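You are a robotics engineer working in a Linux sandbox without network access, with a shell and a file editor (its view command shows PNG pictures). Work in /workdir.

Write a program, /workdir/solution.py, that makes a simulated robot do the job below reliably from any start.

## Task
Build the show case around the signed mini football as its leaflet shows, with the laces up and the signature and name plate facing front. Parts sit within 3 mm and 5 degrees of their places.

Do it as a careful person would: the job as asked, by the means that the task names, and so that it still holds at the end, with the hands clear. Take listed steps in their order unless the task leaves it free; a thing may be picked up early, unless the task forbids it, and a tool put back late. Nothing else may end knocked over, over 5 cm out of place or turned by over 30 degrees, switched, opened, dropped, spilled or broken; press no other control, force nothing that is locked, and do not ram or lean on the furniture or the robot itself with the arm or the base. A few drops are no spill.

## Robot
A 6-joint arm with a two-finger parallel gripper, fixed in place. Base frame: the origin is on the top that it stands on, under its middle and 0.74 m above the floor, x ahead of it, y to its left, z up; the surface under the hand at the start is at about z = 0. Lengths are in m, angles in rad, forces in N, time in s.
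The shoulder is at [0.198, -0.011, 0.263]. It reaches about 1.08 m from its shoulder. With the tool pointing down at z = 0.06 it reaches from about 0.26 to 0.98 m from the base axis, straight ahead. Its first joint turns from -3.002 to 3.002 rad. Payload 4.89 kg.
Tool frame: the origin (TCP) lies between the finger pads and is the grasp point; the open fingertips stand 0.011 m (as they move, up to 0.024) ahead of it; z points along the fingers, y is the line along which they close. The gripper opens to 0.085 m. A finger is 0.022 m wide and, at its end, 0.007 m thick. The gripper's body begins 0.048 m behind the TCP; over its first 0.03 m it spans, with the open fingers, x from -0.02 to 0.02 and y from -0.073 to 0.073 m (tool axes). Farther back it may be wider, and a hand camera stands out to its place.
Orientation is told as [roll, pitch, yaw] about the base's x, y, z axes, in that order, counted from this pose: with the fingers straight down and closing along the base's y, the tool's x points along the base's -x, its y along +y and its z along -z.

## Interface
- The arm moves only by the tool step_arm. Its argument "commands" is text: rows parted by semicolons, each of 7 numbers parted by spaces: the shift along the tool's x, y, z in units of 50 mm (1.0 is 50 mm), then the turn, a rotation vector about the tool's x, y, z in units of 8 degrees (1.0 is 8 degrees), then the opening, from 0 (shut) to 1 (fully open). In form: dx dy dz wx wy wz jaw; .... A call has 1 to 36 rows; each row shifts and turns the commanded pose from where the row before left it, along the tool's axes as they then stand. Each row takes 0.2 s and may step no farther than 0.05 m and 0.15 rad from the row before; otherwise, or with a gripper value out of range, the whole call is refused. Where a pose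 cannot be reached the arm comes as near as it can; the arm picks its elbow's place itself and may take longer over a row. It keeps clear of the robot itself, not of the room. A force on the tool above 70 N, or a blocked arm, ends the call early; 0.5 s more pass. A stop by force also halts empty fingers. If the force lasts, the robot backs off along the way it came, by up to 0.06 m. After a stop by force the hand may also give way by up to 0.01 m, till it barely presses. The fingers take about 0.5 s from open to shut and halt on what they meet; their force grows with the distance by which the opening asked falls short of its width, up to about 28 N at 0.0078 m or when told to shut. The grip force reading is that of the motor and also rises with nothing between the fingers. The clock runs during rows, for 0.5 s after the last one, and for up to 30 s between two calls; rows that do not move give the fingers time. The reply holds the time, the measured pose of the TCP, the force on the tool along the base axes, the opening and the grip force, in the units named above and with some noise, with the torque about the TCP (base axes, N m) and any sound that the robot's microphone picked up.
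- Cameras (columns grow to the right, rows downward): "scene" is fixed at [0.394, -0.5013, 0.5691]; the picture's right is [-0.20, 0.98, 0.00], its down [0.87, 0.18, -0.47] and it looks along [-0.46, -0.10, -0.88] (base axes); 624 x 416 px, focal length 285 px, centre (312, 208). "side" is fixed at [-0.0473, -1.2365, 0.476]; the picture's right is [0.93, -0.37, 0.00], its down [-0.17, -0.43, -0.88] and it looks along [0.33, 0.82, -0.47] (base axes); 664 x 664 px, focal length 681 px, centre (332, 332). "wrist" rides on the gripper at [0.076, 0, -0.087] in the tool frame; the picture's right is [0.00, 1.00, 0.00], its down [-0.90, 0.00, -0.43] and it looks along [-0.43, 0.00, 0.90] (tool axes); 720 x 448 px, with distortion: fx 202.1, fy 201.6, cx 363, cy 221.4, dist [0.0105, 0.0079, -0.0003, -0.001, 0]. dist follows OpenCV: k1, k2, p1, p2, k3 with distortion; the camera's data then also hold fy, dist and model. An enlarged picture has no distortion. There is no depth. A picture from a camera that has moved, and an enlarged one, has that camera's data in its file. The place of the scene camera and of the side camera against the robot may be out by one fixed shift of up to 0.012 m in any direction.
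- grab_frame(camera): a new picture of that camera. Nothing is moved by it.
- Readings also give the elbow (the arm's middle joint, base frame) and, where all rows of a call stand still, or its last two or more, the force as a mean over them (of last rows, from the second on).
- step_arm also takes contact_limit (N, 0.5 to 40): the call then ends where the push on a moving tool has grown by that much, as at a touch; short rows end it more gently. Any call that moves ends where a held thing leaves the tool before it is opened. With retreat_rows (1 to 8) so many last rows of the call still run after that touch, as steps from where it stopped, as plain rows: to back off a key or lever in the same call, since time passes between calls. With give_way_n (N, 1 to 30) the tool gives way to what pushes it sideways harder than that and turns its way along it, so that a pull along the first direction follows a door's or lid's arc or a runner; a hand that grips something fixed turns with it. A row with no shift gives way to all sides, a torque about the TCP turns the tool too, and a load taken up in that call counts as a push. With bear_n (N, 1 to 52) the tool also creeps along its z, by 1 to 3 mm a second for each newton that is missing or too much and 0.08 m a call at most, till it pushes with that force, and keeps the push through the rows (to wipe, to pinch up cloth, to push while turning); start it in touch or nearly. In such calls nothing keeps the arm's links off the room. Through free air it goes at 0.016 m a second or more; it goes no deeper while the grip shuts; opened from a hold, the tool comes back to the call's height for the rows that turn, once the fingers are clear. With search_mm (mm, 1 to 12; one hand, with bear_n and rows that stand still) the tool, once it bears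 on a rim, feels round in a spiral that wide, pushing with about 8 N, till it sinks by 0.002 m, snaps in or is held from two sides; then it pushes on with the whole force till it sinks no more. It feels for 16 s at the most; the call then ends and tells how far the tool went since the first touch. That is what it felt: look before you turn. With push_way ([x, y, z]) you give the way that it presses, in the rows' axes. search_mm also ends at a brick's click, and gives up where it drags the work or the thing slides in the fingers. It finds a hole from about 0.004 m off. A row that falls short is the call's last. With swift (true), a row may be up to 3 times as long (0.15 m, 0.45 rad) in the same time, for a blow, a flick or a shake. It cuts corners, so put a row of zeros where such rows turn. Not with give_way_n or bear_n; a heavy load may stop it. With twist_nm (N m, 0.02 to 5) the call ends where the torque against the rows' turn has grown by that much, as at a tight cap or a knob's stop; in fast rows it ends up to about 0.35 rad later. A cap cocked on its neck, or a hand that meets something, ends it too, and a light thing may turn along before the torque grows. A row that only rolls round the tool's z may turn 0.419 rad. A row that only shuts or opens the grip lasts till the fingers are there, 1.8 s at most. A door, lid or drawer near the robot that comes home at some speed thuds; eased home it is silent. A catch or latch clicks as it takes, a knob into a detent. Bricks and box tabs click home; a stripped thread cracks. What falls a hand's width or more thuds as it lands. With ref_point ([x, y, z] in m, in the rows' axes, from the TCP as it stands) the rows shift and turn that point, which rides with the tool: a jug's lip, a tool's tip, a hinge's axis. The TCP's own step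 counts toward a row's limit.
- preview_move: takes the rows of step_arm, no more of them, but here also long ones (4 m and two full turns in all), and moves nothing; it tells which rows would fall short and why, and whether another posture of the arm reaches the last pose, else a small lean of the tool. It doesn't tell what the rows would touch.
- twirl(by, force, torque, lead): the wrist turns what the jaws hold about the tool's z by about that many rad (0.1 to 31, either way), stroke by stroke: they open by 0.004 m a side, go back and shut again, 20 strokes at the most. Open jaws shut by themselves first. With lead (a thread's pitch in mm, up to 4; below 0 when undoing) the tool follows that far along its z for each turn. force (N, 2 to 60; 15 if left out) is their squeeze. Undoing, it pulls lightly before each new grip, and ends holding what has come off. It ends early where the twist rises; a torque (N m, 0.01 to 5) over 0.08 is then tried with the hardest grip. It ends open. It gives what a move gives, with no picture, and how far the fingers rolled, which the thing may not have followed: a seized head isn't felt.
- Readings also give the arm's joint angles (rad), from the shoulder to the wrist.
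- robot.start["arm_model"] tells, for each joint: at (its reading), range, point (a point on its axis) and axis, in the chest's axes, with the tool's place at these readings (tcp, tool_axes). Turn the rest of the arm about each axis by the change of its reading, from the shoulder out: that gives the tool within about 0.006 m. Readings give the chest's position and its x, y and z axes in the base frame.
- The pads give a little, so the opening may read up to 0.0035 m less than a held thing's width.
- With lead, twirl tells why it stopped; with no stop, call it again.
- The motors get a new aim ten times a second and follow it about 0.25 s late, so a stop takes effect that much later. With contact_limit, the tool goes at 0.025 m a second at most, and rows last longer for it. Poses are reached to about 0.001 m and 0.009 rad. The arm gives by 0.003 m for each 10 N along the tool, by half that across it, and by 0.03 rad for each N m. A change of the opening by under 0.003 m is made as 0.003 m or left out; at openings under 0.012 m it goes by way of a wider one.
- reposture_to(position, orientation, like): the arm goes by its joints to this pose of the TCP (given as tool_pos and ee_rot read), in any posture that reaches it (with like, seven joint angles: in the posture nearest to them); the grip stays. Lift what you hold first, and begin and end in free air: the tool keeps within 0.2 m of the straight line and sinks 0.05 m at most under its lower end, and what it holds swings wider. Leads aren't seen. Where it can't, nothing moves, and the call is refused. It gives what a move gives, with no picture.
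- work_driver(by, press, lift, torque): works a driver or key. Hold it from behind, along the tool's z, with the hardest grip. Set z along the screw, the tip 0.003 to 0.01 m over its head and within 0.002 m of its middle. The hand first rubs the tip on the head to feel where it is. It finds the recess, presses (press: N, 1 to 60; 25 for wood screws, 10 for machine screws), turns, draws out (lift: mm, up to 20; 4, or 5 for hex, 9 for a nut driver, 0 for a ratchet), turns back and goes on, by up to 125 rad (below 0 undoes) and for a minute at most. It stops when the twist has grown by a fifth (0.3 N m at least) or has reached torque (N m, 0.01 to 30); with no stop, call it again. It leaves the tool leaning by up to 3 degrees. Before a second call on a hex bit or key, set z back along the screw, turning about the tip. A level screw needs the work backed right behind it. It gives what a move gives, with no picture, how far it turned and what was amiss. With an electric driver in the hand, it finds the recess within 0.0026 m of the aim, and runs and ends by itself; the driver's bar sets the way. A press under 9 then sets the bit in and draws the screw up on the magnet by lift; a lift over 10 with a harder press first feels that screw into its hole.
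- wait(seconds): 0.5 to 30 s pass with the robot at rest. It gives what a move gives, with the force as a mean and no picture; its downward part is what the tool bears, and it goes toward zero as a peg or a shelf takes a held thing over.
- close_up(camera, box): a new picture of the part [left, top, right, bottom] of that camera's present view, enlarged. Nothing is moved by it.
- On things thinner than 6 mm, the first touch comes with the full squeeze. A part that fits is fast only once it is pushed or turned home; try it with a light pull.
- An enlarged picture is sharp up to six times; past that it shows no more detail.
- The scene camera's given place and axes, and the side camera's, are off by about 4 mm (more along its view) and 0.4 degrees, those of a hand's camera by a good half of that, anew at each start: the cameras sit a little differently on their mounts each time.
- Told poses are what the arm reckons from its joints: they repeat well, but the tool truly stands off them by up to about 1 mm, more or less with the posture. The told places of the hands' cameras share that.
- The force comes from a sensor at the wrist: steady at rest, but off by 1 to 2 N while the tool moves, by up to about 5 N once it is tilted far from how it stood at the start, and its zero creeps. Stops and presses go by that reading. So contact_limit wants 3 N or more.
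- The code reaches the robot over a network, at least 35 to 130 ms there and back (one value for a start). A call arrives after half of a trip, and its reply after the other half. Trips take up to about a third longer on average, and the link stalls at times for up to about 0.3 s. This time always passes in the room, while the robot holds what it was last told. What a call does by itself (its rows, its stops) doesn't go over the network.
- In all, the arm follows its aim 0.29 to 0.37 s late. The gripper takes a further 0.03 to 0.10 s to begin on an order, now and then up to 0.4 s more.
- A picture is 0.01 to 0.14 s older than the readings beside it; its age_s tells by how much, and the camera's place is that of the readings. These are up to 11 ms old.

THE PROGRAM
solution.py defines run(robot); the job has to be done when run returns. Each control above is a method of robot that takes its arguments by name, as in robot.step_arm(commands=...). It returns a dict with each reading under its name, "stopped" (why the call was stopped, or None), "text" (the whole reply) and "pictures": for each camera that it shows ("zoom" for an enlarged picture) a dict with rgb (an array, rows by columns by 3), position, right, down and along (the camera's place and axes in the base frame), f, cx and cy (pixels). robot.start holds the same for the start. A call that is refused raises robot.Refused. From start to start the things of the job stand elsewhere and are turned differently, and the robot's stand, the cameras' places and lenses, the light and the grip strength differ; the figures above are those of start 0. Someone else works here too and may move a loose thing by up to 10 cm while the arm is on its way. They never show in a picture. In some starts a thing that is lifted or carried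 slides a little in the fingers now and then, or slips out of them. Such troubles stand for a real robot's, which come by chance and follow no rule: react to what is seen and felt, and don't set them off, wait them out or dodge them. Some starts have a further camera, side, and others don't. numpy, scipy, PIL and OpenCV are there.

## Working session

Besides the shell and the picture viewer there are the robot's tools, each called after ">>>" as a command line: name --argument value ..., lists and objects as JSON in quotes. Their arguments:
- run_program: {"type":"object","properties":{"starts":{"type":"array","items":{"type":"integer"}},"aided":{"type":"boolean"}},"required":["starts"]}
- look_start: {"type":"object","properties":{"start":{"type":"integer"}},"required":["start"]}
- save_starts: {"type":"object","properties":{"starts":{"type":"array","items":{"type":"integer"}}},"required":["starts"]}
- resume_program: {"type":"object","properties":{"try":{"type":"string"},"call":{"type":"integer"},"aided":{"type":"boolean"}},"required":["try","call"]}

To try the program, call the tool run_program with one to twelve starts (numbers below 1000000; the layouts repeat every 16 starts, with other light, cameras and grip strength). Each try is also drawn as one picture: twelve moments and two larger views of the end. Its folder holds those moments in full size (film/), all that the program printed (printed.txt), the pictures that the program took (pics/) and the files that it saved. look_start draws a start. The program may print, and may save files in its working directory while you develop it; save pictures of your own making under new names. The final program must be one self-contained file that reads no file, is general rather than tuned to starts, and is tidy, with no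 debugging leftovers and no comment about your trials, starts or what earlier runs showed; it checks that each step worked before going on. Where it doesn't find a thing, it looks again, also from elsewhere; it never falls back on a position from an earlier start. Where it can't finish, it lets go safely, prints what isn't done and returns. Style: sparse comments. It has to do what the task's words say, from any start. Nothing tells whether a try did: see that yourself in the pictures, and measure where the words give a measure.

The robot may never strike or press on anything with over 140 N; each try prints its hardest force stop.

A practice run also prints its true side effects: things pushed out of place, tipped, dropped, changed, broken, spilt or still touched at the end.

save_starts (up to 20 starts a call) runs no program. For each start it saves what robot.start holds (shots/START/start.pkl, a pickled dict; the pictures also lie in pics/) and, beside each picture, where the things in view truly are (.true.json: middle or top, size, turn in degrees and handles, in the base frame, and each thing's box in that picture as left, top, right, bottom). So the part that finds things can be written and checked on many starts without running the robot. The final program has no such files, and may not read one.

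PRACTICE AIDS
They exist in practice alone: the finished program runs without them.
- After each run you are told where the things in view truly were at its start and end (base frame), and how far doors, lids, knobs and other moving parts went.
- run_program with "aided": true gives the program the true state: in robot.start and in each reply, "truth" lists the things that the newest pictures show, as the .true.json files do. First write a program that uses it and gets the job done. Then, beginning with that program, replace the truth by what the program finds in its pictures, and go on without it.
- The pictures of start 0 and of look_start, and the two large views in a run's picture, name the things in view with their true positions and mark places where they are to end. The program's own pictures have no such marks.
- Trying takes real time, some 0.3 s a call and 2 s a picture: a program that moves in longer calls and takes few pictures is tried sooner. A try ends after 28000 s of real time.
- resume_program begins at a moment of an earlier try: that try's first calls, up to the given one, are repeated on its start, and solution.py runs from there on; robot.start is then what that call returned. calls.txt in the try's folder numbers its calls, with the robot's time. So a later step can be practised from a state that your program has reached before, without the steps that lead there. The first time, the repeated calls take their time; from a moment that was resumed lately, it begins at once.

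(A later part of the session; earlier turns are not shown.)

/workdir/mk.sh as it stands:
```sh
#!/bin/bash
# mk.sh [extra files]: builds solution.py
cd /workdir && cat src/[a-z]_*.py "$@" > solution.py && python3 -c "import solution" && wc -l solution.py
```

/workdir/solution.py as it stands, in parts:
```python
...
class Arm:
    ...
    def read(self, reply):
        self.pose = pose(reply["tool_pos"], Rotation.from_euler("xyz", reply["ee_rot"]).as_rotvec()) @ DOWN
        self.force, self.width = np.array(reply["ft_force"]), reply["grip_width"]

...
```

```bash
cd /workdir && ./mk.sh && wc -l solution.py && python3 -c "import ast;ast.parse(open('solution.py').read())" && sed -n 1,420p solution.py
```

```text
1463 solution.py
1463 solution.py
"""Builds the football show case in the order of its leaflet.

Every part is found by its colour, then measured by fitting its edges in enlarged pictures of
the hand camera. Held parts are measured again over their places, felt in, and checked afterwards.
"""
import contextlib
import copy
import itertools
import math

import cv2
import numpy as np
from scipy.ndimage import gaussian_filter1d
from scipy.optimize import least_squares
from scipy.spatial.transform import Rotation

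MM = 1e-3
X, Y, Z = np.eye(3)


class Trouble(Exception):
    """A step did not work."""


class NoViewpoint(Trouble):
    pass


class BaseMoved(Trouble):
    pass


# ---------------------------------------------------------------- poses (4 x 4 matrices)

def pose(at=(0, 0, 0), turn=(0, 0, 0)):
    T = np.eye(4)
    T[:3, :3] = Rotation.from_rotvec(turn).as_matrix()
    T[:3, 3] = at
    return T


def flat(x, y, z, yaw=0.0):
    return pose((x, y, z), yaw * Z)


def inv(T):
    return np.linalg.inv(T)


def apply(T, points):
    return np.asarray(points) @ T[:3, :3].T + T[:3, 3]


def shifted(T, by):
    return pose(by) @ T


def turn_of(T):
    return Rotation.from_matrix(T[:3, :3]).as_rotvec()


def gap(A, B):
    """Distance and angle between two poses."""
    D = inv(A) @ B
    return np.linalg.norm(D[:3, 3]), np.linalg.norm(turn_of(D))


def yaw_of(T):
    return math.atan2(T[1, 0] - T[0, 1], T[0, 0] + T[1, 1])


def wrap(angle):
    return (angle + math.pi) % math.tau - math.pi


def unit(v):
    return v / (np.linalg.norm(v, axis=-1, keepdims=True) + 1e-12)


def dot(a, b):
    return (a * b).sum(-1)


def ramp(v, low, high):
    return np.clip((v - low) / (high - low), 0, 1)


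def signs(n):
    return np.array(list(itertools.product((-1.0, 1.0), repeat=n)))


def box(centre, half):
    """A box given in millimetres, as (pose, half sizes)."""
    return pose(np.array(centre) * MM), np.array(half) * MM


def moved(T, boxes):
    return [(T @ B, half) for B, half in boxes]


def corners(boxes):
    return np.vstack([apply(B, signs(3) * half) for B, half in boxes])


def inside(points, boxes, margin=0.0):
    hit = np.zeros(len(points), bool)
    for B, half in boxes:
        hit |= (np.abs(apply(inv(B), points)) < half + margin).all(1)
    return hit


def hidden(points, eye, boxes):
    """Which points a box hides from the eye."""
    hit = np.zeros(len(points), bool)
    for B, half in boxes:
        local = inv(B)
        p = apply(local, points)
        ray = apply(local, eye) - p + 1e-12
        a, b = (-half - p) / ray, (half - p) / ray
        enter, leave = np.minimum(a, b).max(1), np.maximum(a, b).min(1)
        hit |= (enter < leave) & (leave > 0) & (enter < 1)
    return hit


def clearance(first, second):
    """A lower bound on the distance between two sets of boxes; below zero they overlap."""
    if not first or not second:
        return math.inf
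    (A, a), (B, b) = (map(np.array, zip(*boxes)) for boxes in (first, second))
    u, v = np.broadcast_arrays(A[:, None, :3, :3], B[None, :, :3, :3])
    across = np.cross(u[..., None], v[..., None, :], axis=2).reshape(*u.shape[:3], 9)
    axes = unit(np.concatenate([u, v, across + 1e-6 * Z[:, None]], -1).swapaxes(-1, -2))
    apart = np.abs(dot(axes, (B[None, :, :3, 3] - A[:, None, :3, 3])[:, :, None]))
    return (apart - dot(np.abs(axes @ u), a[:, None, None]) - dot(np.abs(axes @ v), b[None, :, None])).max(-1).min()


# ---------------------------------------------------------------- colours (of white-balanced pixels)

def hues(rgb):
    r, g, b = np.moveaxis(rgb + 6.0, -1, 0)
    return np.log(r / g), np.log(b / g), (r + g + b) / 3


def salmon(rgb):
    red, blue, light = hues(rgb)
    return ramp(red, .06, .12) * ramp(red, .48, .4) * ramp(blue + .5 * red, -.19, -.11) * ramp(light, 30, 45)


def wood(rgb):
    red, blue, light = hues(rgb)
    return ramp(red, .02, .08) * ramp(blue + .5 * red, -.11, -.17) * ramp(blue, -.58, -.48) * ramp(light, 30, 45)


def green(rgb):
    red, blue, light = hues(rgb)
    return ramp(red, -.42, -.6) * ramp(blue, -.2, -.35) * ramp(light, 18, 30)


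def leather(rgb):
    red, blue, light = hues(rgb)
    return ramp(red - blue, .54, .66) * ramp(red, .18, .28) * ramp(blue, -.08, -.16)


def gold(rgb):
    red, blue, light = hues(rgb)
    return ramp(blue, -.48, -.62) * ramp(red, -.02, .08) * ramp(red, .42, .32) * ramp(light, 12, 20)


def metal(rgb):
    red, blue, light = hues(rgb)
    return np.maximum(ramp(np.abs(red + .04), .2, .14) * ramp(blue, -.3, -.2), ramp(light, 40, 28))


def cyan(rgb):
    red, blue, light = hues(rgb)
    return ramp(red, -.04, -.12) * ramp(blue - red, 0, .12) * ramp(light, 25, 40)


def black(rgb):
    red, blue, light = hues(rgb)
    return ramp(light, 75, 50) * ramp(np.hypot(red, blue), .6, .4)


# ---------------------------------------------------------------- the parts

HALF_TURN = [np.eye(4), pose(turn=math.pi * Z)]
QUARTER_TURNS = [pose(turn=k * math.pi / 2 * Z) for k in range(4)]
ON_END = [pose(turn=side * math.pi / 2 * Y) for side in (-1, 1)]


class Shape:
    """A part made of boxes with rounded edges, less some cut-out boxes; the origin is its middle.

    `levels` are the heights of its middle and of its plainest cross-sections before it is taken,
    `grips` are (turn about z, width, height of the fingertips, depth between the pads), all in millimetres;
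    the hand takes them `off_middle`, at one of the `leans` (degrees). `holder` is the box that it first stands in,
    `turns` are the ways round that it may be built in, `wobble` is how far it may be tilted about x and y,
    and `proof` is the share of its outline that a close look must find.
    """

    def __init__(self, name, colour, levels, boxes, cuts=(), bulk=None, bevel=0.7, piece=3.0,
                 grips=(), off_middle=(0,), leans=(0, 12, -12, 24, -24, 36, -36, 48, -48),
                 holder=(), turns=HALF_TURN, wobble=(.02, .003), proof=0.65, shiny=False, kind=None):
        self.name, self.colour, self.shiny, self.bevel = name, colour, shiny, bevel * MM
        self.rest, *self.levels = np.array(levels) * MM
        self.grips, self.off_middle, self.leans = grips, np.array(off_middle) * MM, np.radians(leans)
        self.holder, self.turns, self.wobble, self.proof = list(holder), turns, wobble, proof
        self.opaque, self.bulk, self.kind = boxes, bulk or boxes, kind or self
        self.half = np.abs(corners(self.bulk)).max(0)
        pieces = []
        for (B, half), axis, side in itertools.product([*boxes, *cuts], range(3), signs(2)):
            along, u, v = np.roll(np.eye(3), -axis, 0)
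            length = 2 * half[axis] - 2 * self.bevel - 0.6 * MM
            if length < 1.2 * MM:
                continue
            n = math.ceil(length / piece / MM)
            steps = ((np.arange(n) + .5) / n - .5) * length
            points = B[:3, 3] + half * (side[0] * u + side[1] * v) + steps[:, None] * along
            around = [points + 0.1 * MM * (a * u + b * v) for a, b in signs(2)]
            solid = np.array([inside(q, boxes) & ~inside(q, cuts) for q in around])
            for k in np.flatnonzero(solid.sum(0) == 1):
                a, b = signs(2)[solid[:, k].argmax()]
                pieces.append([points[k], along * length / n / 2, -a * u, -b * v])
        self.pieces = np.array(pieces)

    def guise(self, **changes):
        """This shape as it is met out of its place."""
        other = copy.copy(self)
        vars(other).update(changes)
        return other

    def outline(self, eye):
        """Pieces of the edges in sight: middles, half lengths, normals, and which are creases, not outline."""
        points, along, n1, n2 = np.moveaxis(self.pieces, 1, 0)
        sight = unit(eye - points)
        out = unit(np.cross(along, sight))
        out *= np.sign(dot(out, n1 + n2))[:, None]
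        facing = np.sort([dot(n1, sight), dot(n2, sight)], axis=0)
        crease = facing[0] > 0.12
        normal = np.where(crease[:, None], unit(n1 + n2), out)
        keep = (facing[1] > 0) & ~hidden(points + 0.3 * MM * normal, eye, self.opaque) & (crease | (facing[0] < 0))
        return (points + self.bevel * (normal - n1 - n2))[keep], along[keep], out[keep], crease[keep]

    def flank(self, x, z):
        """Points of the front where writing would be, for x and z from -1 to 1."""
        return np.stack(np.broadcast_arrays(.85 * x, -1.0, .3 + .5 * z), -1) * self.half


class Ball(Shape):
    @staticmethod
    def radius(x):
        return 26.7 * MM * (1 - (x / (47.5 * MM)) ** 2) ** 0.77

    def outline(self, eye):
        x = np.tile(np.linspace(-45, 45, 31) * MM, 2)
        r = self.radius(x)
        slope = (self.radius(x + 1e-5) - r) / 1e-5
        reach = (r + slope * (eye[0] - x)) / math.hypot(eye[1], eye[2])
        angle = math.atan2(eye[2], eye[1]) + np.repeat([-1, 1], 31) * np.arccos(np.clip(reach, -1, 1))
        points = np.c_[x, r * np.cos(angle), r * np.sin(angle)]
        out = unit(np.c_[-slope, np.cos(angle), np.sin(angle)])
        keep = np.abs(reach) < 1
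        return points[keep], (unit(np.cross(out, eye - points)) * MM)[keep], out[keep], ~keep[keep]

    def flank(self, x, z):
        radius, angle = self.radius(22 * MM * x), np.radians(30 + 22 * z)
        return np.stack([22 * MM * x, -radius * np.cos(angle), radius * np.sin(angle)], -1)


def pane(name, half):
    rim = [b for i in (-1, 1) for b in (box((i * (half - .5), 0, 0), (.5, 1.5, 37)), box((0, 0, i * 36.5), (half, 1.5, .5)))]
    return Shape(name, cyan, (46, 83), rim, bulk=[box((0, 0, 0), (half, 1.5, 37))],
                 bevel=0.3, piece=4, grips=[(0, 3, 7, 30)], holder=[box((0, 0, -30), (half + 7, 8, 7))])


CASE_Y, POST_X, POST_Y, SLOT_Y = 9.8, 62.05, 45.05, -60.4
BOARD = Shape("board", wood, (4.5, 9), [box((0, 0, 0), (130, 115, 4.5))], piece=10)
BASE = Shape("base", salmon, (11, 20), [box((0, 0, 0), (80.15, 72.15, 11))],
             [box((i * POST_X, CASE_Y + j * POST_Y, 4), (7.85, 7.85, 7)) for i, j in signs(2)]
             + [box((0, CASE_Y, 9), (29.15, 21.4, 2)), box((0, SLOT_Y, 7), (35.6, 2.05, 4))],
             piece=4, turns=[np.eye(4)])
CRADLE = Shape("cradle", green, (13, 18), [box((0, 0, 0), (28.4, 21, 8))], [box((0, 0, 4), (24.4, 17, 4))],
               grips=[(0, 42, -1.5, 9.5), (90, 57, -1.5, 9.5)], wobble=(.2, .2))
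BALL = Ball("football", leather, (35, 38),
            [box((0, 0, 0), half) for half in ((46, 8, 8), (33, 17, 17), (22, 26, 12), (22, 12, 26))],
            grips=[(0, 52, -12, 24)], holder=[box((0, 0, -22), (29, 22, 4))], turns=[np.eye(4)], proof=0.45)
PLATE = Shape("name plate", gold, (22, 32), [box((0, 0, 0), (35, 1.4, 13))], bevel=0.4,
              grips=[(0, 3, -2.5, 15.5)], holder=[box((0, 0, -9), (42, 8, 4))], turns=[np.eye(4)])
POST = Shape("post", metal, (53.5, 28, 50, 74, 96), [box((i * 4.8, j * 4.8, 0), (2.7, 2.7, 44.5)) for i, j in signs(2)]
             + [box((0, 0, 0), (3.5, 3.5, 44.5))], bulk=[box((0, 0, 0), (7.5, 7.5, 44.5))],
             grips=[(0, 15, 12.5, 32), (90, 15, 12.5, 32)], holder=[box((0, 0, -37.5), (14, 14, 7))],
             turns=QUARTER_TURNS, wobble=(.01, .01), proof=0.8, shiny=True)
LYING_POST = Shape("lying post", metal, (7.5,), [box((0, i * 4.8, j * 4.8), (44.5, 2.7, 2.7)) for i, j in signs(2)]
                   + [box((0, 0, 0), (44.5, 3.5, 3.5))], bulk=[box((0, 0, 0), (44.5, 7.5, 7.5))],
                   grips=[(0, 15, -5.5, 12), (0, 15, 0, 7)], off_middle=range(3, 50, 8), leans=(0, 15, -15, 30, -30, 42, 54),
                   turns=[Q @ E for Q in QUARTER_TURNS for E in ON_END], wobble=(.1, .2), proof=0.8, shiny=True, kind=POST)
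LEANING_POST = POST.guise(holder=[], wobble=(.2, .2), proof=0.7)
SHORT_PANE, LONG_PANE = pane("short pane", 40.5), pane("long pane", 57.5)
LID = Shape("lid", black, (25, 19),
            [b for i in (-1, 1) for b in (box((i * 72.8, 0, -9.7), (1.5, 57.3, 6.3)),
                                             box((0, i * 55.8, -9.7), (74.3, 1.5, 6.3)))],
            bulk=[box((0, 0, -9.7), (74.3, 57.3, 6.3)), box((0, 0, 6), (11.5, 11.5, 10))], piece=5,
            grips=[(0, 23, -1, 17), (90, 23, -1, 17)], proof=0.5)
DROPPED = {CRADLE: [CRADLE.guise(rest=30 * MM, levels=[36 * MM])],
           LID: [LID.guise(rest=112 * MM, levels=[106 * MM], wobble=(.1, .1))],
           POST: [LEANING_POST.guise(rest=POST.rest + up, levels=np.array(POST.levels) + up) for up in (-9 * MM, 13 * MM)]}


# ---------------------------------------------------------------- pictures and edge fitting

class View:
    """A picture without distortion; `cover` holds the boxes that may stand in front of things."""

    def __init__(self, picture, gains=1.0, mount=np.eye(4), cover=()):
        self.rgb = (picture["rgb"] * gains).astype(np.float32)
        self.f, self.centre = picture["f"], np.array([picture["cx"], picture["cy"]])
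        self.told = np.eye(4)
        axes = np.c_[picture["right"], picture["down"], picture["along"]]
        self.told[:3, :3] = Rotation.from_matrix(axes).as_matrix()
        self.told[:3, 3] = picture["position"]
        self.frame, self.cover = self.told @ mount, list(cover)

    @property
    def eye(self):
        return self.frame[:3, 3]

    def behind(self, boxes):
        view = copy.copy(self)
        view.cover = self.cover + boxes
        return view

    def project(self, points):
        local = apply(inv(self.frame), points)
        return self.centre + self.f * local[..., :2] / np.maximum(local[..., 2:], 1e-3)

    def frames(self, points):
        uv = self.project(points)
        return ((uv > 3) & (uv < np.array(self.rgb.shape[1::-1]) - 4)).all(-1)

    def shows(self, points):
        return self.frames(points) & ~hidden(points, self.eye, self.cover)

    def sample(self, uv, image=None):
        image = self.rgb if image is None else image
        grid = uv.reshape(len(uv), -1, 2).astype(np.float32)
        return cv2.remap(image, grid, None, cv2.INTER_LINEAR).reshape(*uv.shape[:-1], *image.shape[2:])


class Edges:
    """How strongly a view shows a part's edge, at steps across each piece of its expected outline."""

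    STEPS = 24

    def __init__(self, shape, T, view, reach):
        points, along, out, crease = shape.outline(apply(inv(T), view.eye))
        points, along, out = apply(T, points), along @ T[:3, :3].T, out @ T[:3, :3].T
        keep = view.shows(points + along) & view.shows(points - along) & view.shows(points + 0.7 * MM * out)
        self.points, along, self.out, self.crease = points[keep], along[keep], out[keep], crease[keep]
        self.view, self.count = view, int(keep.sum())
        if not self.count:
            return
        uv = view.project(self.points)
        lengthwise = view.project(self.points + along) - uv
        across = (view.project(self.points + 1e-4 * self.out) - uv) / 1e-4
        way = unit(lengthwise)
        across -= way * dot(across, way)[:, None]
        pixel = 1 / np.median(np.linalg.norm(across, axis=1))
        self.step = (reach + 3 * pixel) / self.STEPS
        self.offsets = np.arange(-self.STEPS, self.STEPS + 1) * self.step
        grid = (uv[:, None, None] + self.offsets[:, None, None] * across[:, None, None]
                + np.linspace(-.9, .9, 7)[:, None] * lengthwise[:, None, None])
        colours = view.sample(grid).mean(2)
        blur = max(0.6 * pixel / self.step, 0.7)
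        slope = np.linalg.norm(gaussian_filter1d(colours, blur, axis=1, order=1, mode="nearest"), axis=2)
        self.contrast = slope * max(1.5 * blur, pixel / self.step) * 2.5
        like, aside = shape.colour(colours), round(max(1.8 * pixel / self.step, 1))
        inner, outer = (like.take(np.arange(len(self.offsets)) + k, axis=1, mode="clip") for k in (-aside, aside))
        likely = np.where(self.crease[:, None], np.maximum(inner, outer), inner * (1 - 0.4 * outer))
        trust = 0.7 + 0.2 * likely if shape.shiny else 0.2 + 0.8 * likely
        self.strength = trust * self.contrast / (self.contrast + 5 + 0.25 * colours.mean(2))
        self.pixel = pixel
        self.length = np.clip(np.linalg.norm(lengthwise, axis=1) * pixel / MM, 0.1, 1)
        self.weight = self.length * (1 - 0.6 * self.crease)

    def jacobian(self, frame):
        """Outward shift of each piece for small shifts and turns in the given frame."""
        points, out = apply(inv(frame), self.points), self.out @ frame[:3, :3]
        return np.c_[out, np.cross(points, out)]

    def peaks(self, spread):
        """Offset and strength of the likeliest edge across each piece."""
        c = self.contrast
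        top = (c[:, 1:-1] >= c[:, :-2]) & (c[:, 1:-1] > c[:, 2:])
        odds = self.strength[:, 1:-1] ** 2 * top * np.exp(-0.5 * (self.offsets[1:-1] / spread) ** 2)
        rows, k = np.arange(self.count), odds.argmax(1) + 1
        a, b, d = c[rows, k - 1], c[rows, k], c[rows, k + 1]
        fine = np.clip(0.5 * (a - d) / np.minimum(a - 2 * b + d, -1e-6), -.5, .5)
        return self.offsets[k] + fine * self.step, self.strength[rows, k] * (odds.max(1) > 0)


FINE, ROUGH = (2, 1.2, 0.7, 0.6), (3, 2, 1.5, 1.3)


def nudged(T, frame, by):
    return frame @ pose(by[:3], by[3:]) @ inv(frame) @ T


def looks_at(shape, views, offset=np.eye(4)):
    """What a fit goes by: shapes, each with its offset from the fitted pose and a view of it."""
    return [(shape, offset, view) for view in views]


def sighted(looks, T, reach):
    return [e for e in (Edges(shape, T @ offset, view, reach) for shape, offset, view in looks) if e.count]


def sweep(looks, T, frame, spans, prior):
    """The best pose on a grid over the given spans of the frame's six freedoms."""
    ends = apply(inv(frame) @ T, signs(3) * looks[0][0].half)
    size = np.r_[1, 1, 1, [np.linalg.norm(np.cross(ends, axis), axis=1).max() for axis in (X, Y, Z)]]
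```

>>> run_program --starts '[100,101,102,103]' --aided false

```text
start 100: the program ran to its end; ended at 776 s after 551 calls; force stops 0; side effects: none; picture: runs/052_start100/film.png
truly, at the start (base frame, m): show case base middle [0.233, -0.518, 0.011], turned -90.0 degrees; ball cradle middle [0.088, -0.641, 0.008], turned 32.0 degrees; signed mini football middle [0.378, -0.329, 0.035], turned -79.0 degrees; grooved post middle [0.225, -0.785, 0.054], turned -90.0 degrees; grooved post middle [0.225, -0.847, 0.054], turned -90.0 degrees; grooved post middle [0.325, -0.785, 0.054], turned -90.0 degrees; grooved post middle [0.325, -0.847, 0.054], turned -90.0 degrees; long clear pane middle [0.364, -0.683, 0.046], turned -90.0 degrees; short clear pane middle [0.19, -0.683, 0.046], turned -90.0 degrees; short clear pane middle [0.306, -0.683, 0.046], turned -90.0 degrees; long clear pane middle [0.248, -0.683, 0.046], turned -90.0 degrees; show case lid middle [0.233, -0.227, 0.025], turned -79.0 degrees; name plate middle [0.351, -0.197, 0.022], turned -79.0 degrees; leaflet middle [0.571, -0.513, 0.133], turned -90.0 degrees; football board middle [0.293, -0.269, 0.009], turned -79.0 degrees; pane board middle [0.275, -0.745, 0.012], turned -90.0 degrees
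truly, at the end (base frame, m): show case base middle [0.233, -0.518, 0.011], turned -90.0 degrees; ball cradle middle [0.243, -0.518, 0.025], turned 90.0 degrees; signed mini football middle [0.244, -0.519, 0.054], turned -90.0 degrees; grooved post middle [0.198, -0.456, 0.053], turned -90.0 degrees; grooved post middle [0.198, -0.58, 0.053], turned -90.0 degrees; grooved post middle [0.288, -0.456, 0.053], turned -90.0 degrees; grooved post middle [0.289, -0.58, 0.053], turned -90.0 degrees; long clear pane middle [0.199, -0.518, 0.059], turned 90.0 degrees; short clear pane middle [0.243, -0.457, 0.059], turned -180.0 degrees; short clear pane middle [0.244, -0.58, 0.059], turned -180.0 degrees; long clear pane middle [0.288, -0.519, 0.059], turned -90.0 degrees; show case lid middle [0.243, -0.518, 0.105], turned -90.0 degrees; name plate middle [0.173, -0.519, 0.027], turned -90.0 degrees; pane board middle [0.276, -0.745, 0.012], turned -90.0 degrees; football board middle [0.293, -0.269, 0.009], turned -79.0 degrees; leaflet middle [0.571, -0.513, 0.133], turned -90.0 degrees
the show case is built

start 101: the program ran to its end; ended at 727 s after 542 calls; force stops 0; side effects: none; picture: runs/052_start101/film.png
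truly, at the start (base frame, m): show case base middle [0.194, -0.508, 0.011], turned -91.0 degrees; ball cradle middle [0.203, -0.339, 0.017], turned 15.0 degrees; signed mini football middle [0.368, -0.33, 0.035], turned -88.0 degrees; grooved post middle [0.225, -0.782, 0.054], turned -90.0 degrees; grooved post middle [0.226, -0.844, 0.054], turned -90.0 degrees; grooved post middle [0.325, -0.781, 0.054], turned -90.0 degrees; grooved post middle [0.326, -0.843, 0.054], turned -90.0 degrees; long clear pane middle [0.363, -0.679, 0.046], turned -90.0 degrees; short clear pane middle [0.189, -0.68, 0.046], turned -90.0 degrees; short clear pane middle [0.305, -0.68, 0.046], turned -90.0 degrees; long clear pane middle [0.247, -0.68, 0.046], turned -90.0 degrees; show case lid middle [0.241, -0.207, 0.025], turned -88.0 degrees; name plate middle [0.362, -0.196, 0.022], turned -88.0 degrees; football board middle [0.294, -0.258, 0.009], turned -88.0 degrees; leaflet middle [0.533, -0.52, 0.133], turned -88.0 degrees; pane board middle [0.275, -0.742, 0.012], turned -90.0 degrees
truly, at the end (base frame, m): show case base middle [0.194, -0.508, 0.011], turned -91.0 degrees; ball cradle middle [0.204, -0.508, 0.025], turned 89.0 degrees; signed mini football middle [0.204, -0.508, 0.054], turned -91.0 degrees; grooved post middle [0.161, -0.445, 0.053], turned -92.0 degrees; grooved post middle [0.159, -0.569, 0.053], turned -91.0 degrees; grooved post middle [0.25, -0.447, 0.053], turned -91.0 degrees; grooved post middle [0.249, -0.571, 0.053], turned -91.0 degrees; long clear pane middle [0.16, -0.508, 0.059], turned -91.0 degrees; short clear pane middle [0.206, -0.447, 0.059], turned -1.0 degrees; short clear pane middle [0.203, -0.57, 0.059], turned 179.0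 degrees; long clear pane middle [0.25, -0.509, 0.059], turned -91.0 degrees; show case lid middle [0.204, -0.509, 0.105], turned -91.0 degrees; name plate middle [0.134, -0.507, 0.027], turned -91.0 degrees; pane board middle [0.275, -0.742, 0.012], turned -90.0 degrees; leaflet middle [0.533, -0.52, 0.133], turned -88.0 degrees; football board middle [0.294, -0.258, 0.009], turned -88.0 degrees
the show case is built

start 102: the program ran to its end; ended at 745 s after 588 calls; force stops 0; side effects: none; picture: runs/052_start102/film.png
truly, at the start (base frame, m): show case base middle [0.232, -0.403, 0.011], turned -97.0 degrees; ball cradle middle [0.081, -0.232, 0.008], turned 20.0 degrees; signed mini football middle [0.347, -0.23, 0.035], turned -90.0 degrees; grooved post middle [0.225, -0.685, 0.054], turned -90.0 degrees; grooved post middle [0.225, -0.747, 0.054], turned -90.0 degrees; grooved post middle [0.325, -0.685, 0.054], turned -90.0 degrees; grooved post middle [0.325, -0.747, 0.054], turned -90.0 degrees; long clear pane middle [0.363, -0.583, 0.046], turned -90.0 degrees; short clear pane middle [0.189, -0.583, 0.046], turned -90.0 degrees; short clear pane middle [0.305, -0.583, 0.046], turned -90.0 degrees; long clear pane middle [0.247, -0.583, 0.046], turned -90.0 degrees; show case lid middle [0.223, -0.103, 0.025], turned -90.0 degrees; name plate middle [0.345, -0.095, 0.022], turned -90.0 degrees; leaflet middle [0.545, -0.333, 0.133], turned -80.0 degrees; football board middle [0.275, -0.155, 0.009], turned -90.0 degrees
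truly, at the end (base frame, m): show case base middle [0.232, -0.403, 0.011], turned -97.0 degrees; ball cradle middle [0.242, -0.404, 0.025], turned 83.0 degrees; signed mini football middle [0.242, -0.405, 0.054], turned -97.0 degrees; grooved post middle [0.206, -0.337, 0.053], turned -97.0 degrees; grooved post middle [0.19, -0.46, 0.053], turned -97.0 degrees; grooved post middle [0.295, -0.349, 0.053], turned -96.0 degrees; grooved post middle [0.279, -0.472, 0.053], turned -98.0 degrees; long clear pane middle [0.198, -0.398, 0.059], turned -97.0 degrees; short clear pane middle [0.25, -0.343, 0.059], turned -7.0 degrees; short clear pane middle [0.234, -0.466, 0.059], turned -7.0 degrees; long clear pane middle [0.288, -0.41, 0.059], turned -97.0 degrees; show case lid middle [0.242, -0.404, 0.105], turned -97.0 degrees; name plate middle [0.173, -0.396, 0.027], turned -97.0 degrees; leaflet middle [0.545, -0.333, 0.133], turned -80.0 degrees; pane board middle [0.275, -0.645, 0.012], turned -90.0 degrees; football board middle [0.275, -0.155, 0.009], turned -90.0 degrees
the show case is built

start 103: the program ran to its end; ended at 753 s after 572 calls; force stops 0; side effects: none; picture: runs/052_start103/film.png
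truly, at the start (base frame, m): show case base middle [0.264, -0.412, 0.011], turned -9.0 degrees; ball cradle middle [0.05, -0.53, 0.008], turned 160.0 degrees; signed mini football middle [0.363, -0.218, 0.035], turned -83.0 degrees; grooved post middle [0.225, -0.685, 0.054], turned -90.0 degrees; grooved post middle [0.225, -0.747, 0.054], turned -90.0 degrees; grooved post middle [0.325, -0.685, 0.054], turned -90.0 degrees; grooved post middle [0.325, -0.747, 0.054], turned -90.0 degrees; long clear pane middle [0.363, -0.583, 0.046], turned -90.0 degrees; short clear pane middle [0.189, -0.583, 0.046], turned -90.0 degrees; short clear pane middle [0.305, -0.583, 0.046], turned -90.0 degrees; long clear pane middle [0.247, -0.583, 0.046], turned -90.0 degrees; show case lid middle [0.225, -0.107, 0.025], turned -83.0 degrees; name plate middle [0.345, -0.084, 0.022], turned -83.0 degrees; pane board middle [0.275, -0.645, 0.012], turned -90.0 degrees; leaflet middle [0.531, -0.357, 0.133], turned -89.0 degrees; football board middle [0.283, -0.152, 0.009], turned -83.0 degrees
truly, at the end (base frame, m): show case base middle [0.264, -0.412, 0.011], turned -9.0 degrees; ball cradle middle [0.266, -0.402, 0.025], turned 171.0 degrees; signed mini football middle [0.266, -0.402, 0.054], turned -9.0 degrees; grooved post middle [0.197, -0.436, 0.053], turned -100.0 degrees; grooved post middle [0.319, -0.456, 0.053], turned -100.0 degrees; grooved post middle [0.212, -0.348, 0.053], turned -100.0 degrees; grooved post middle [0.334, -0.368, 0.053], turned -99.0 degrees; long clear pane middle [0.258, -0.446, 0.059], turned 171.0 degrees; short clear pane middle [0.327, -0.413, 0.059], turned -99.0 degrees; short clear pane middle [0.205, -0.392, 0.059], turned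 -99.0 degrees; long clear pane middle [0.273, -0.358, 0.059], turned -9.0 degrees; show case lid middle [0.265, -0.402, 0.105], turned -9.0 degrees; name plate middle [0.255, -0.471, 0.027], turned -9.0 degrees; leaflet middle [0.531, -0.357, 0.133], turned -89.0 degrees; football board middle [0.283, -0.152, 0.009], turned -83.0 degrees; pane board middle [0.275, -0.645, 0.012], turned -90.0 degrees
the show case is built
```

```bash
cd /workdir && ls runs/052_start100 && cat runs/052_start100/printed.txt | head -20 && cat sm.py | head -70
```

```text
calls.txt
film
film.png
pics
printed.txt
solution.py
the show case is built
from data import *
PL={}
for s in STEPS: PL.setdefault(s.shape,[]).append(s.place)
for d in sorted(glob.glob('/workdir/runs/'+sys.argv[1]),key=lambda d:(d.split('_start')[0],int(d.split('start')[1]))):
    out=[]; 
    for l in open(d+'/log.txt'):
        w=l.replace('[',' ').replace(']',' ').split()
        if not w: continue
        if w[0].startswith('fit') and w[2] in ('take','pick_up'): name=''.join(x[0] for x in w[3:w.index('by')-1]) if w[w.index('by')-2]=='pane' else w[w.index('by')-2][:4]
        if w[0]=='grip' and w[2]=='0.0': out.append(' '+name)
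        if w[0]=='settle': out.append('.')
        if 'measure_held' in l and 'slid' in l:
            i=w.index('by'); v=[float(x) for x in w[i+1:i+7]]; sl=float(w[w.index('slid')+1])
            if abs(sl)>1.8 or abs(v[4])>1.5: out.append(f"({sl:.0f}"+(f"/{v[4]:.0f}d" if abs(v[4])>1.5 else '')+')')
        if 'STOP' in l: out.append(f"[OUT z{float(w[-1])*1e3:.0f}]" if 'left the tool' in l else '[stop]')
        if l.startswith('trying again') and 'left the tool' not in l: out.append('<'+l[14:].strip()[:40]+'>')
        if l.startswith(('stopped','Traceback')): out.append(' !!'+l.strip()[:60])
    D=pickle.load(open(d+'/dev.pkl','rb')); E=[]
    for t in D.get('end',[]):
        if t['name'] in NAMES and not any(u['name']==t['name'] and math.dist(u['centre'],t['centre'])<.005 for u in E): E.append(t)
    res=''
    b=[t for t in E if NAMES[t['name']] is BASE]
    if b:
        B=flat(*b[0]['centre'],math.radians(b[0]['yaw'])); worst=[]
        for t in E:
            sh=NAMES[t['name']]
            if sh in PL:
                per=360/len(sh.turns) if sh not in (BALL,PLATE) else 360
                e=min((np.linalg.norm((B@P)[:3,3]-t['centre'])*1e3,abs((t['yaw']-math.degrees(yaw_of(B@P))+per/2)%per-per/2)) for P in PL[sh])
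                worst.append((max(e[0]/3,e[1]/5,t.get('tilt',0)/5),sh.name,e,t.get('tilt',0)))
        w=max(worst); res=f"n={len(worst)} worst {w[1]} {w[2][0]:.1f}mm {w[2][1]:.0f}deg tilt {w[3]}"+(' FAIL' if w[0]>1 else '')
    print(os.path.basename(d),D['calls'],res,'\n   ',''.join(out))
```

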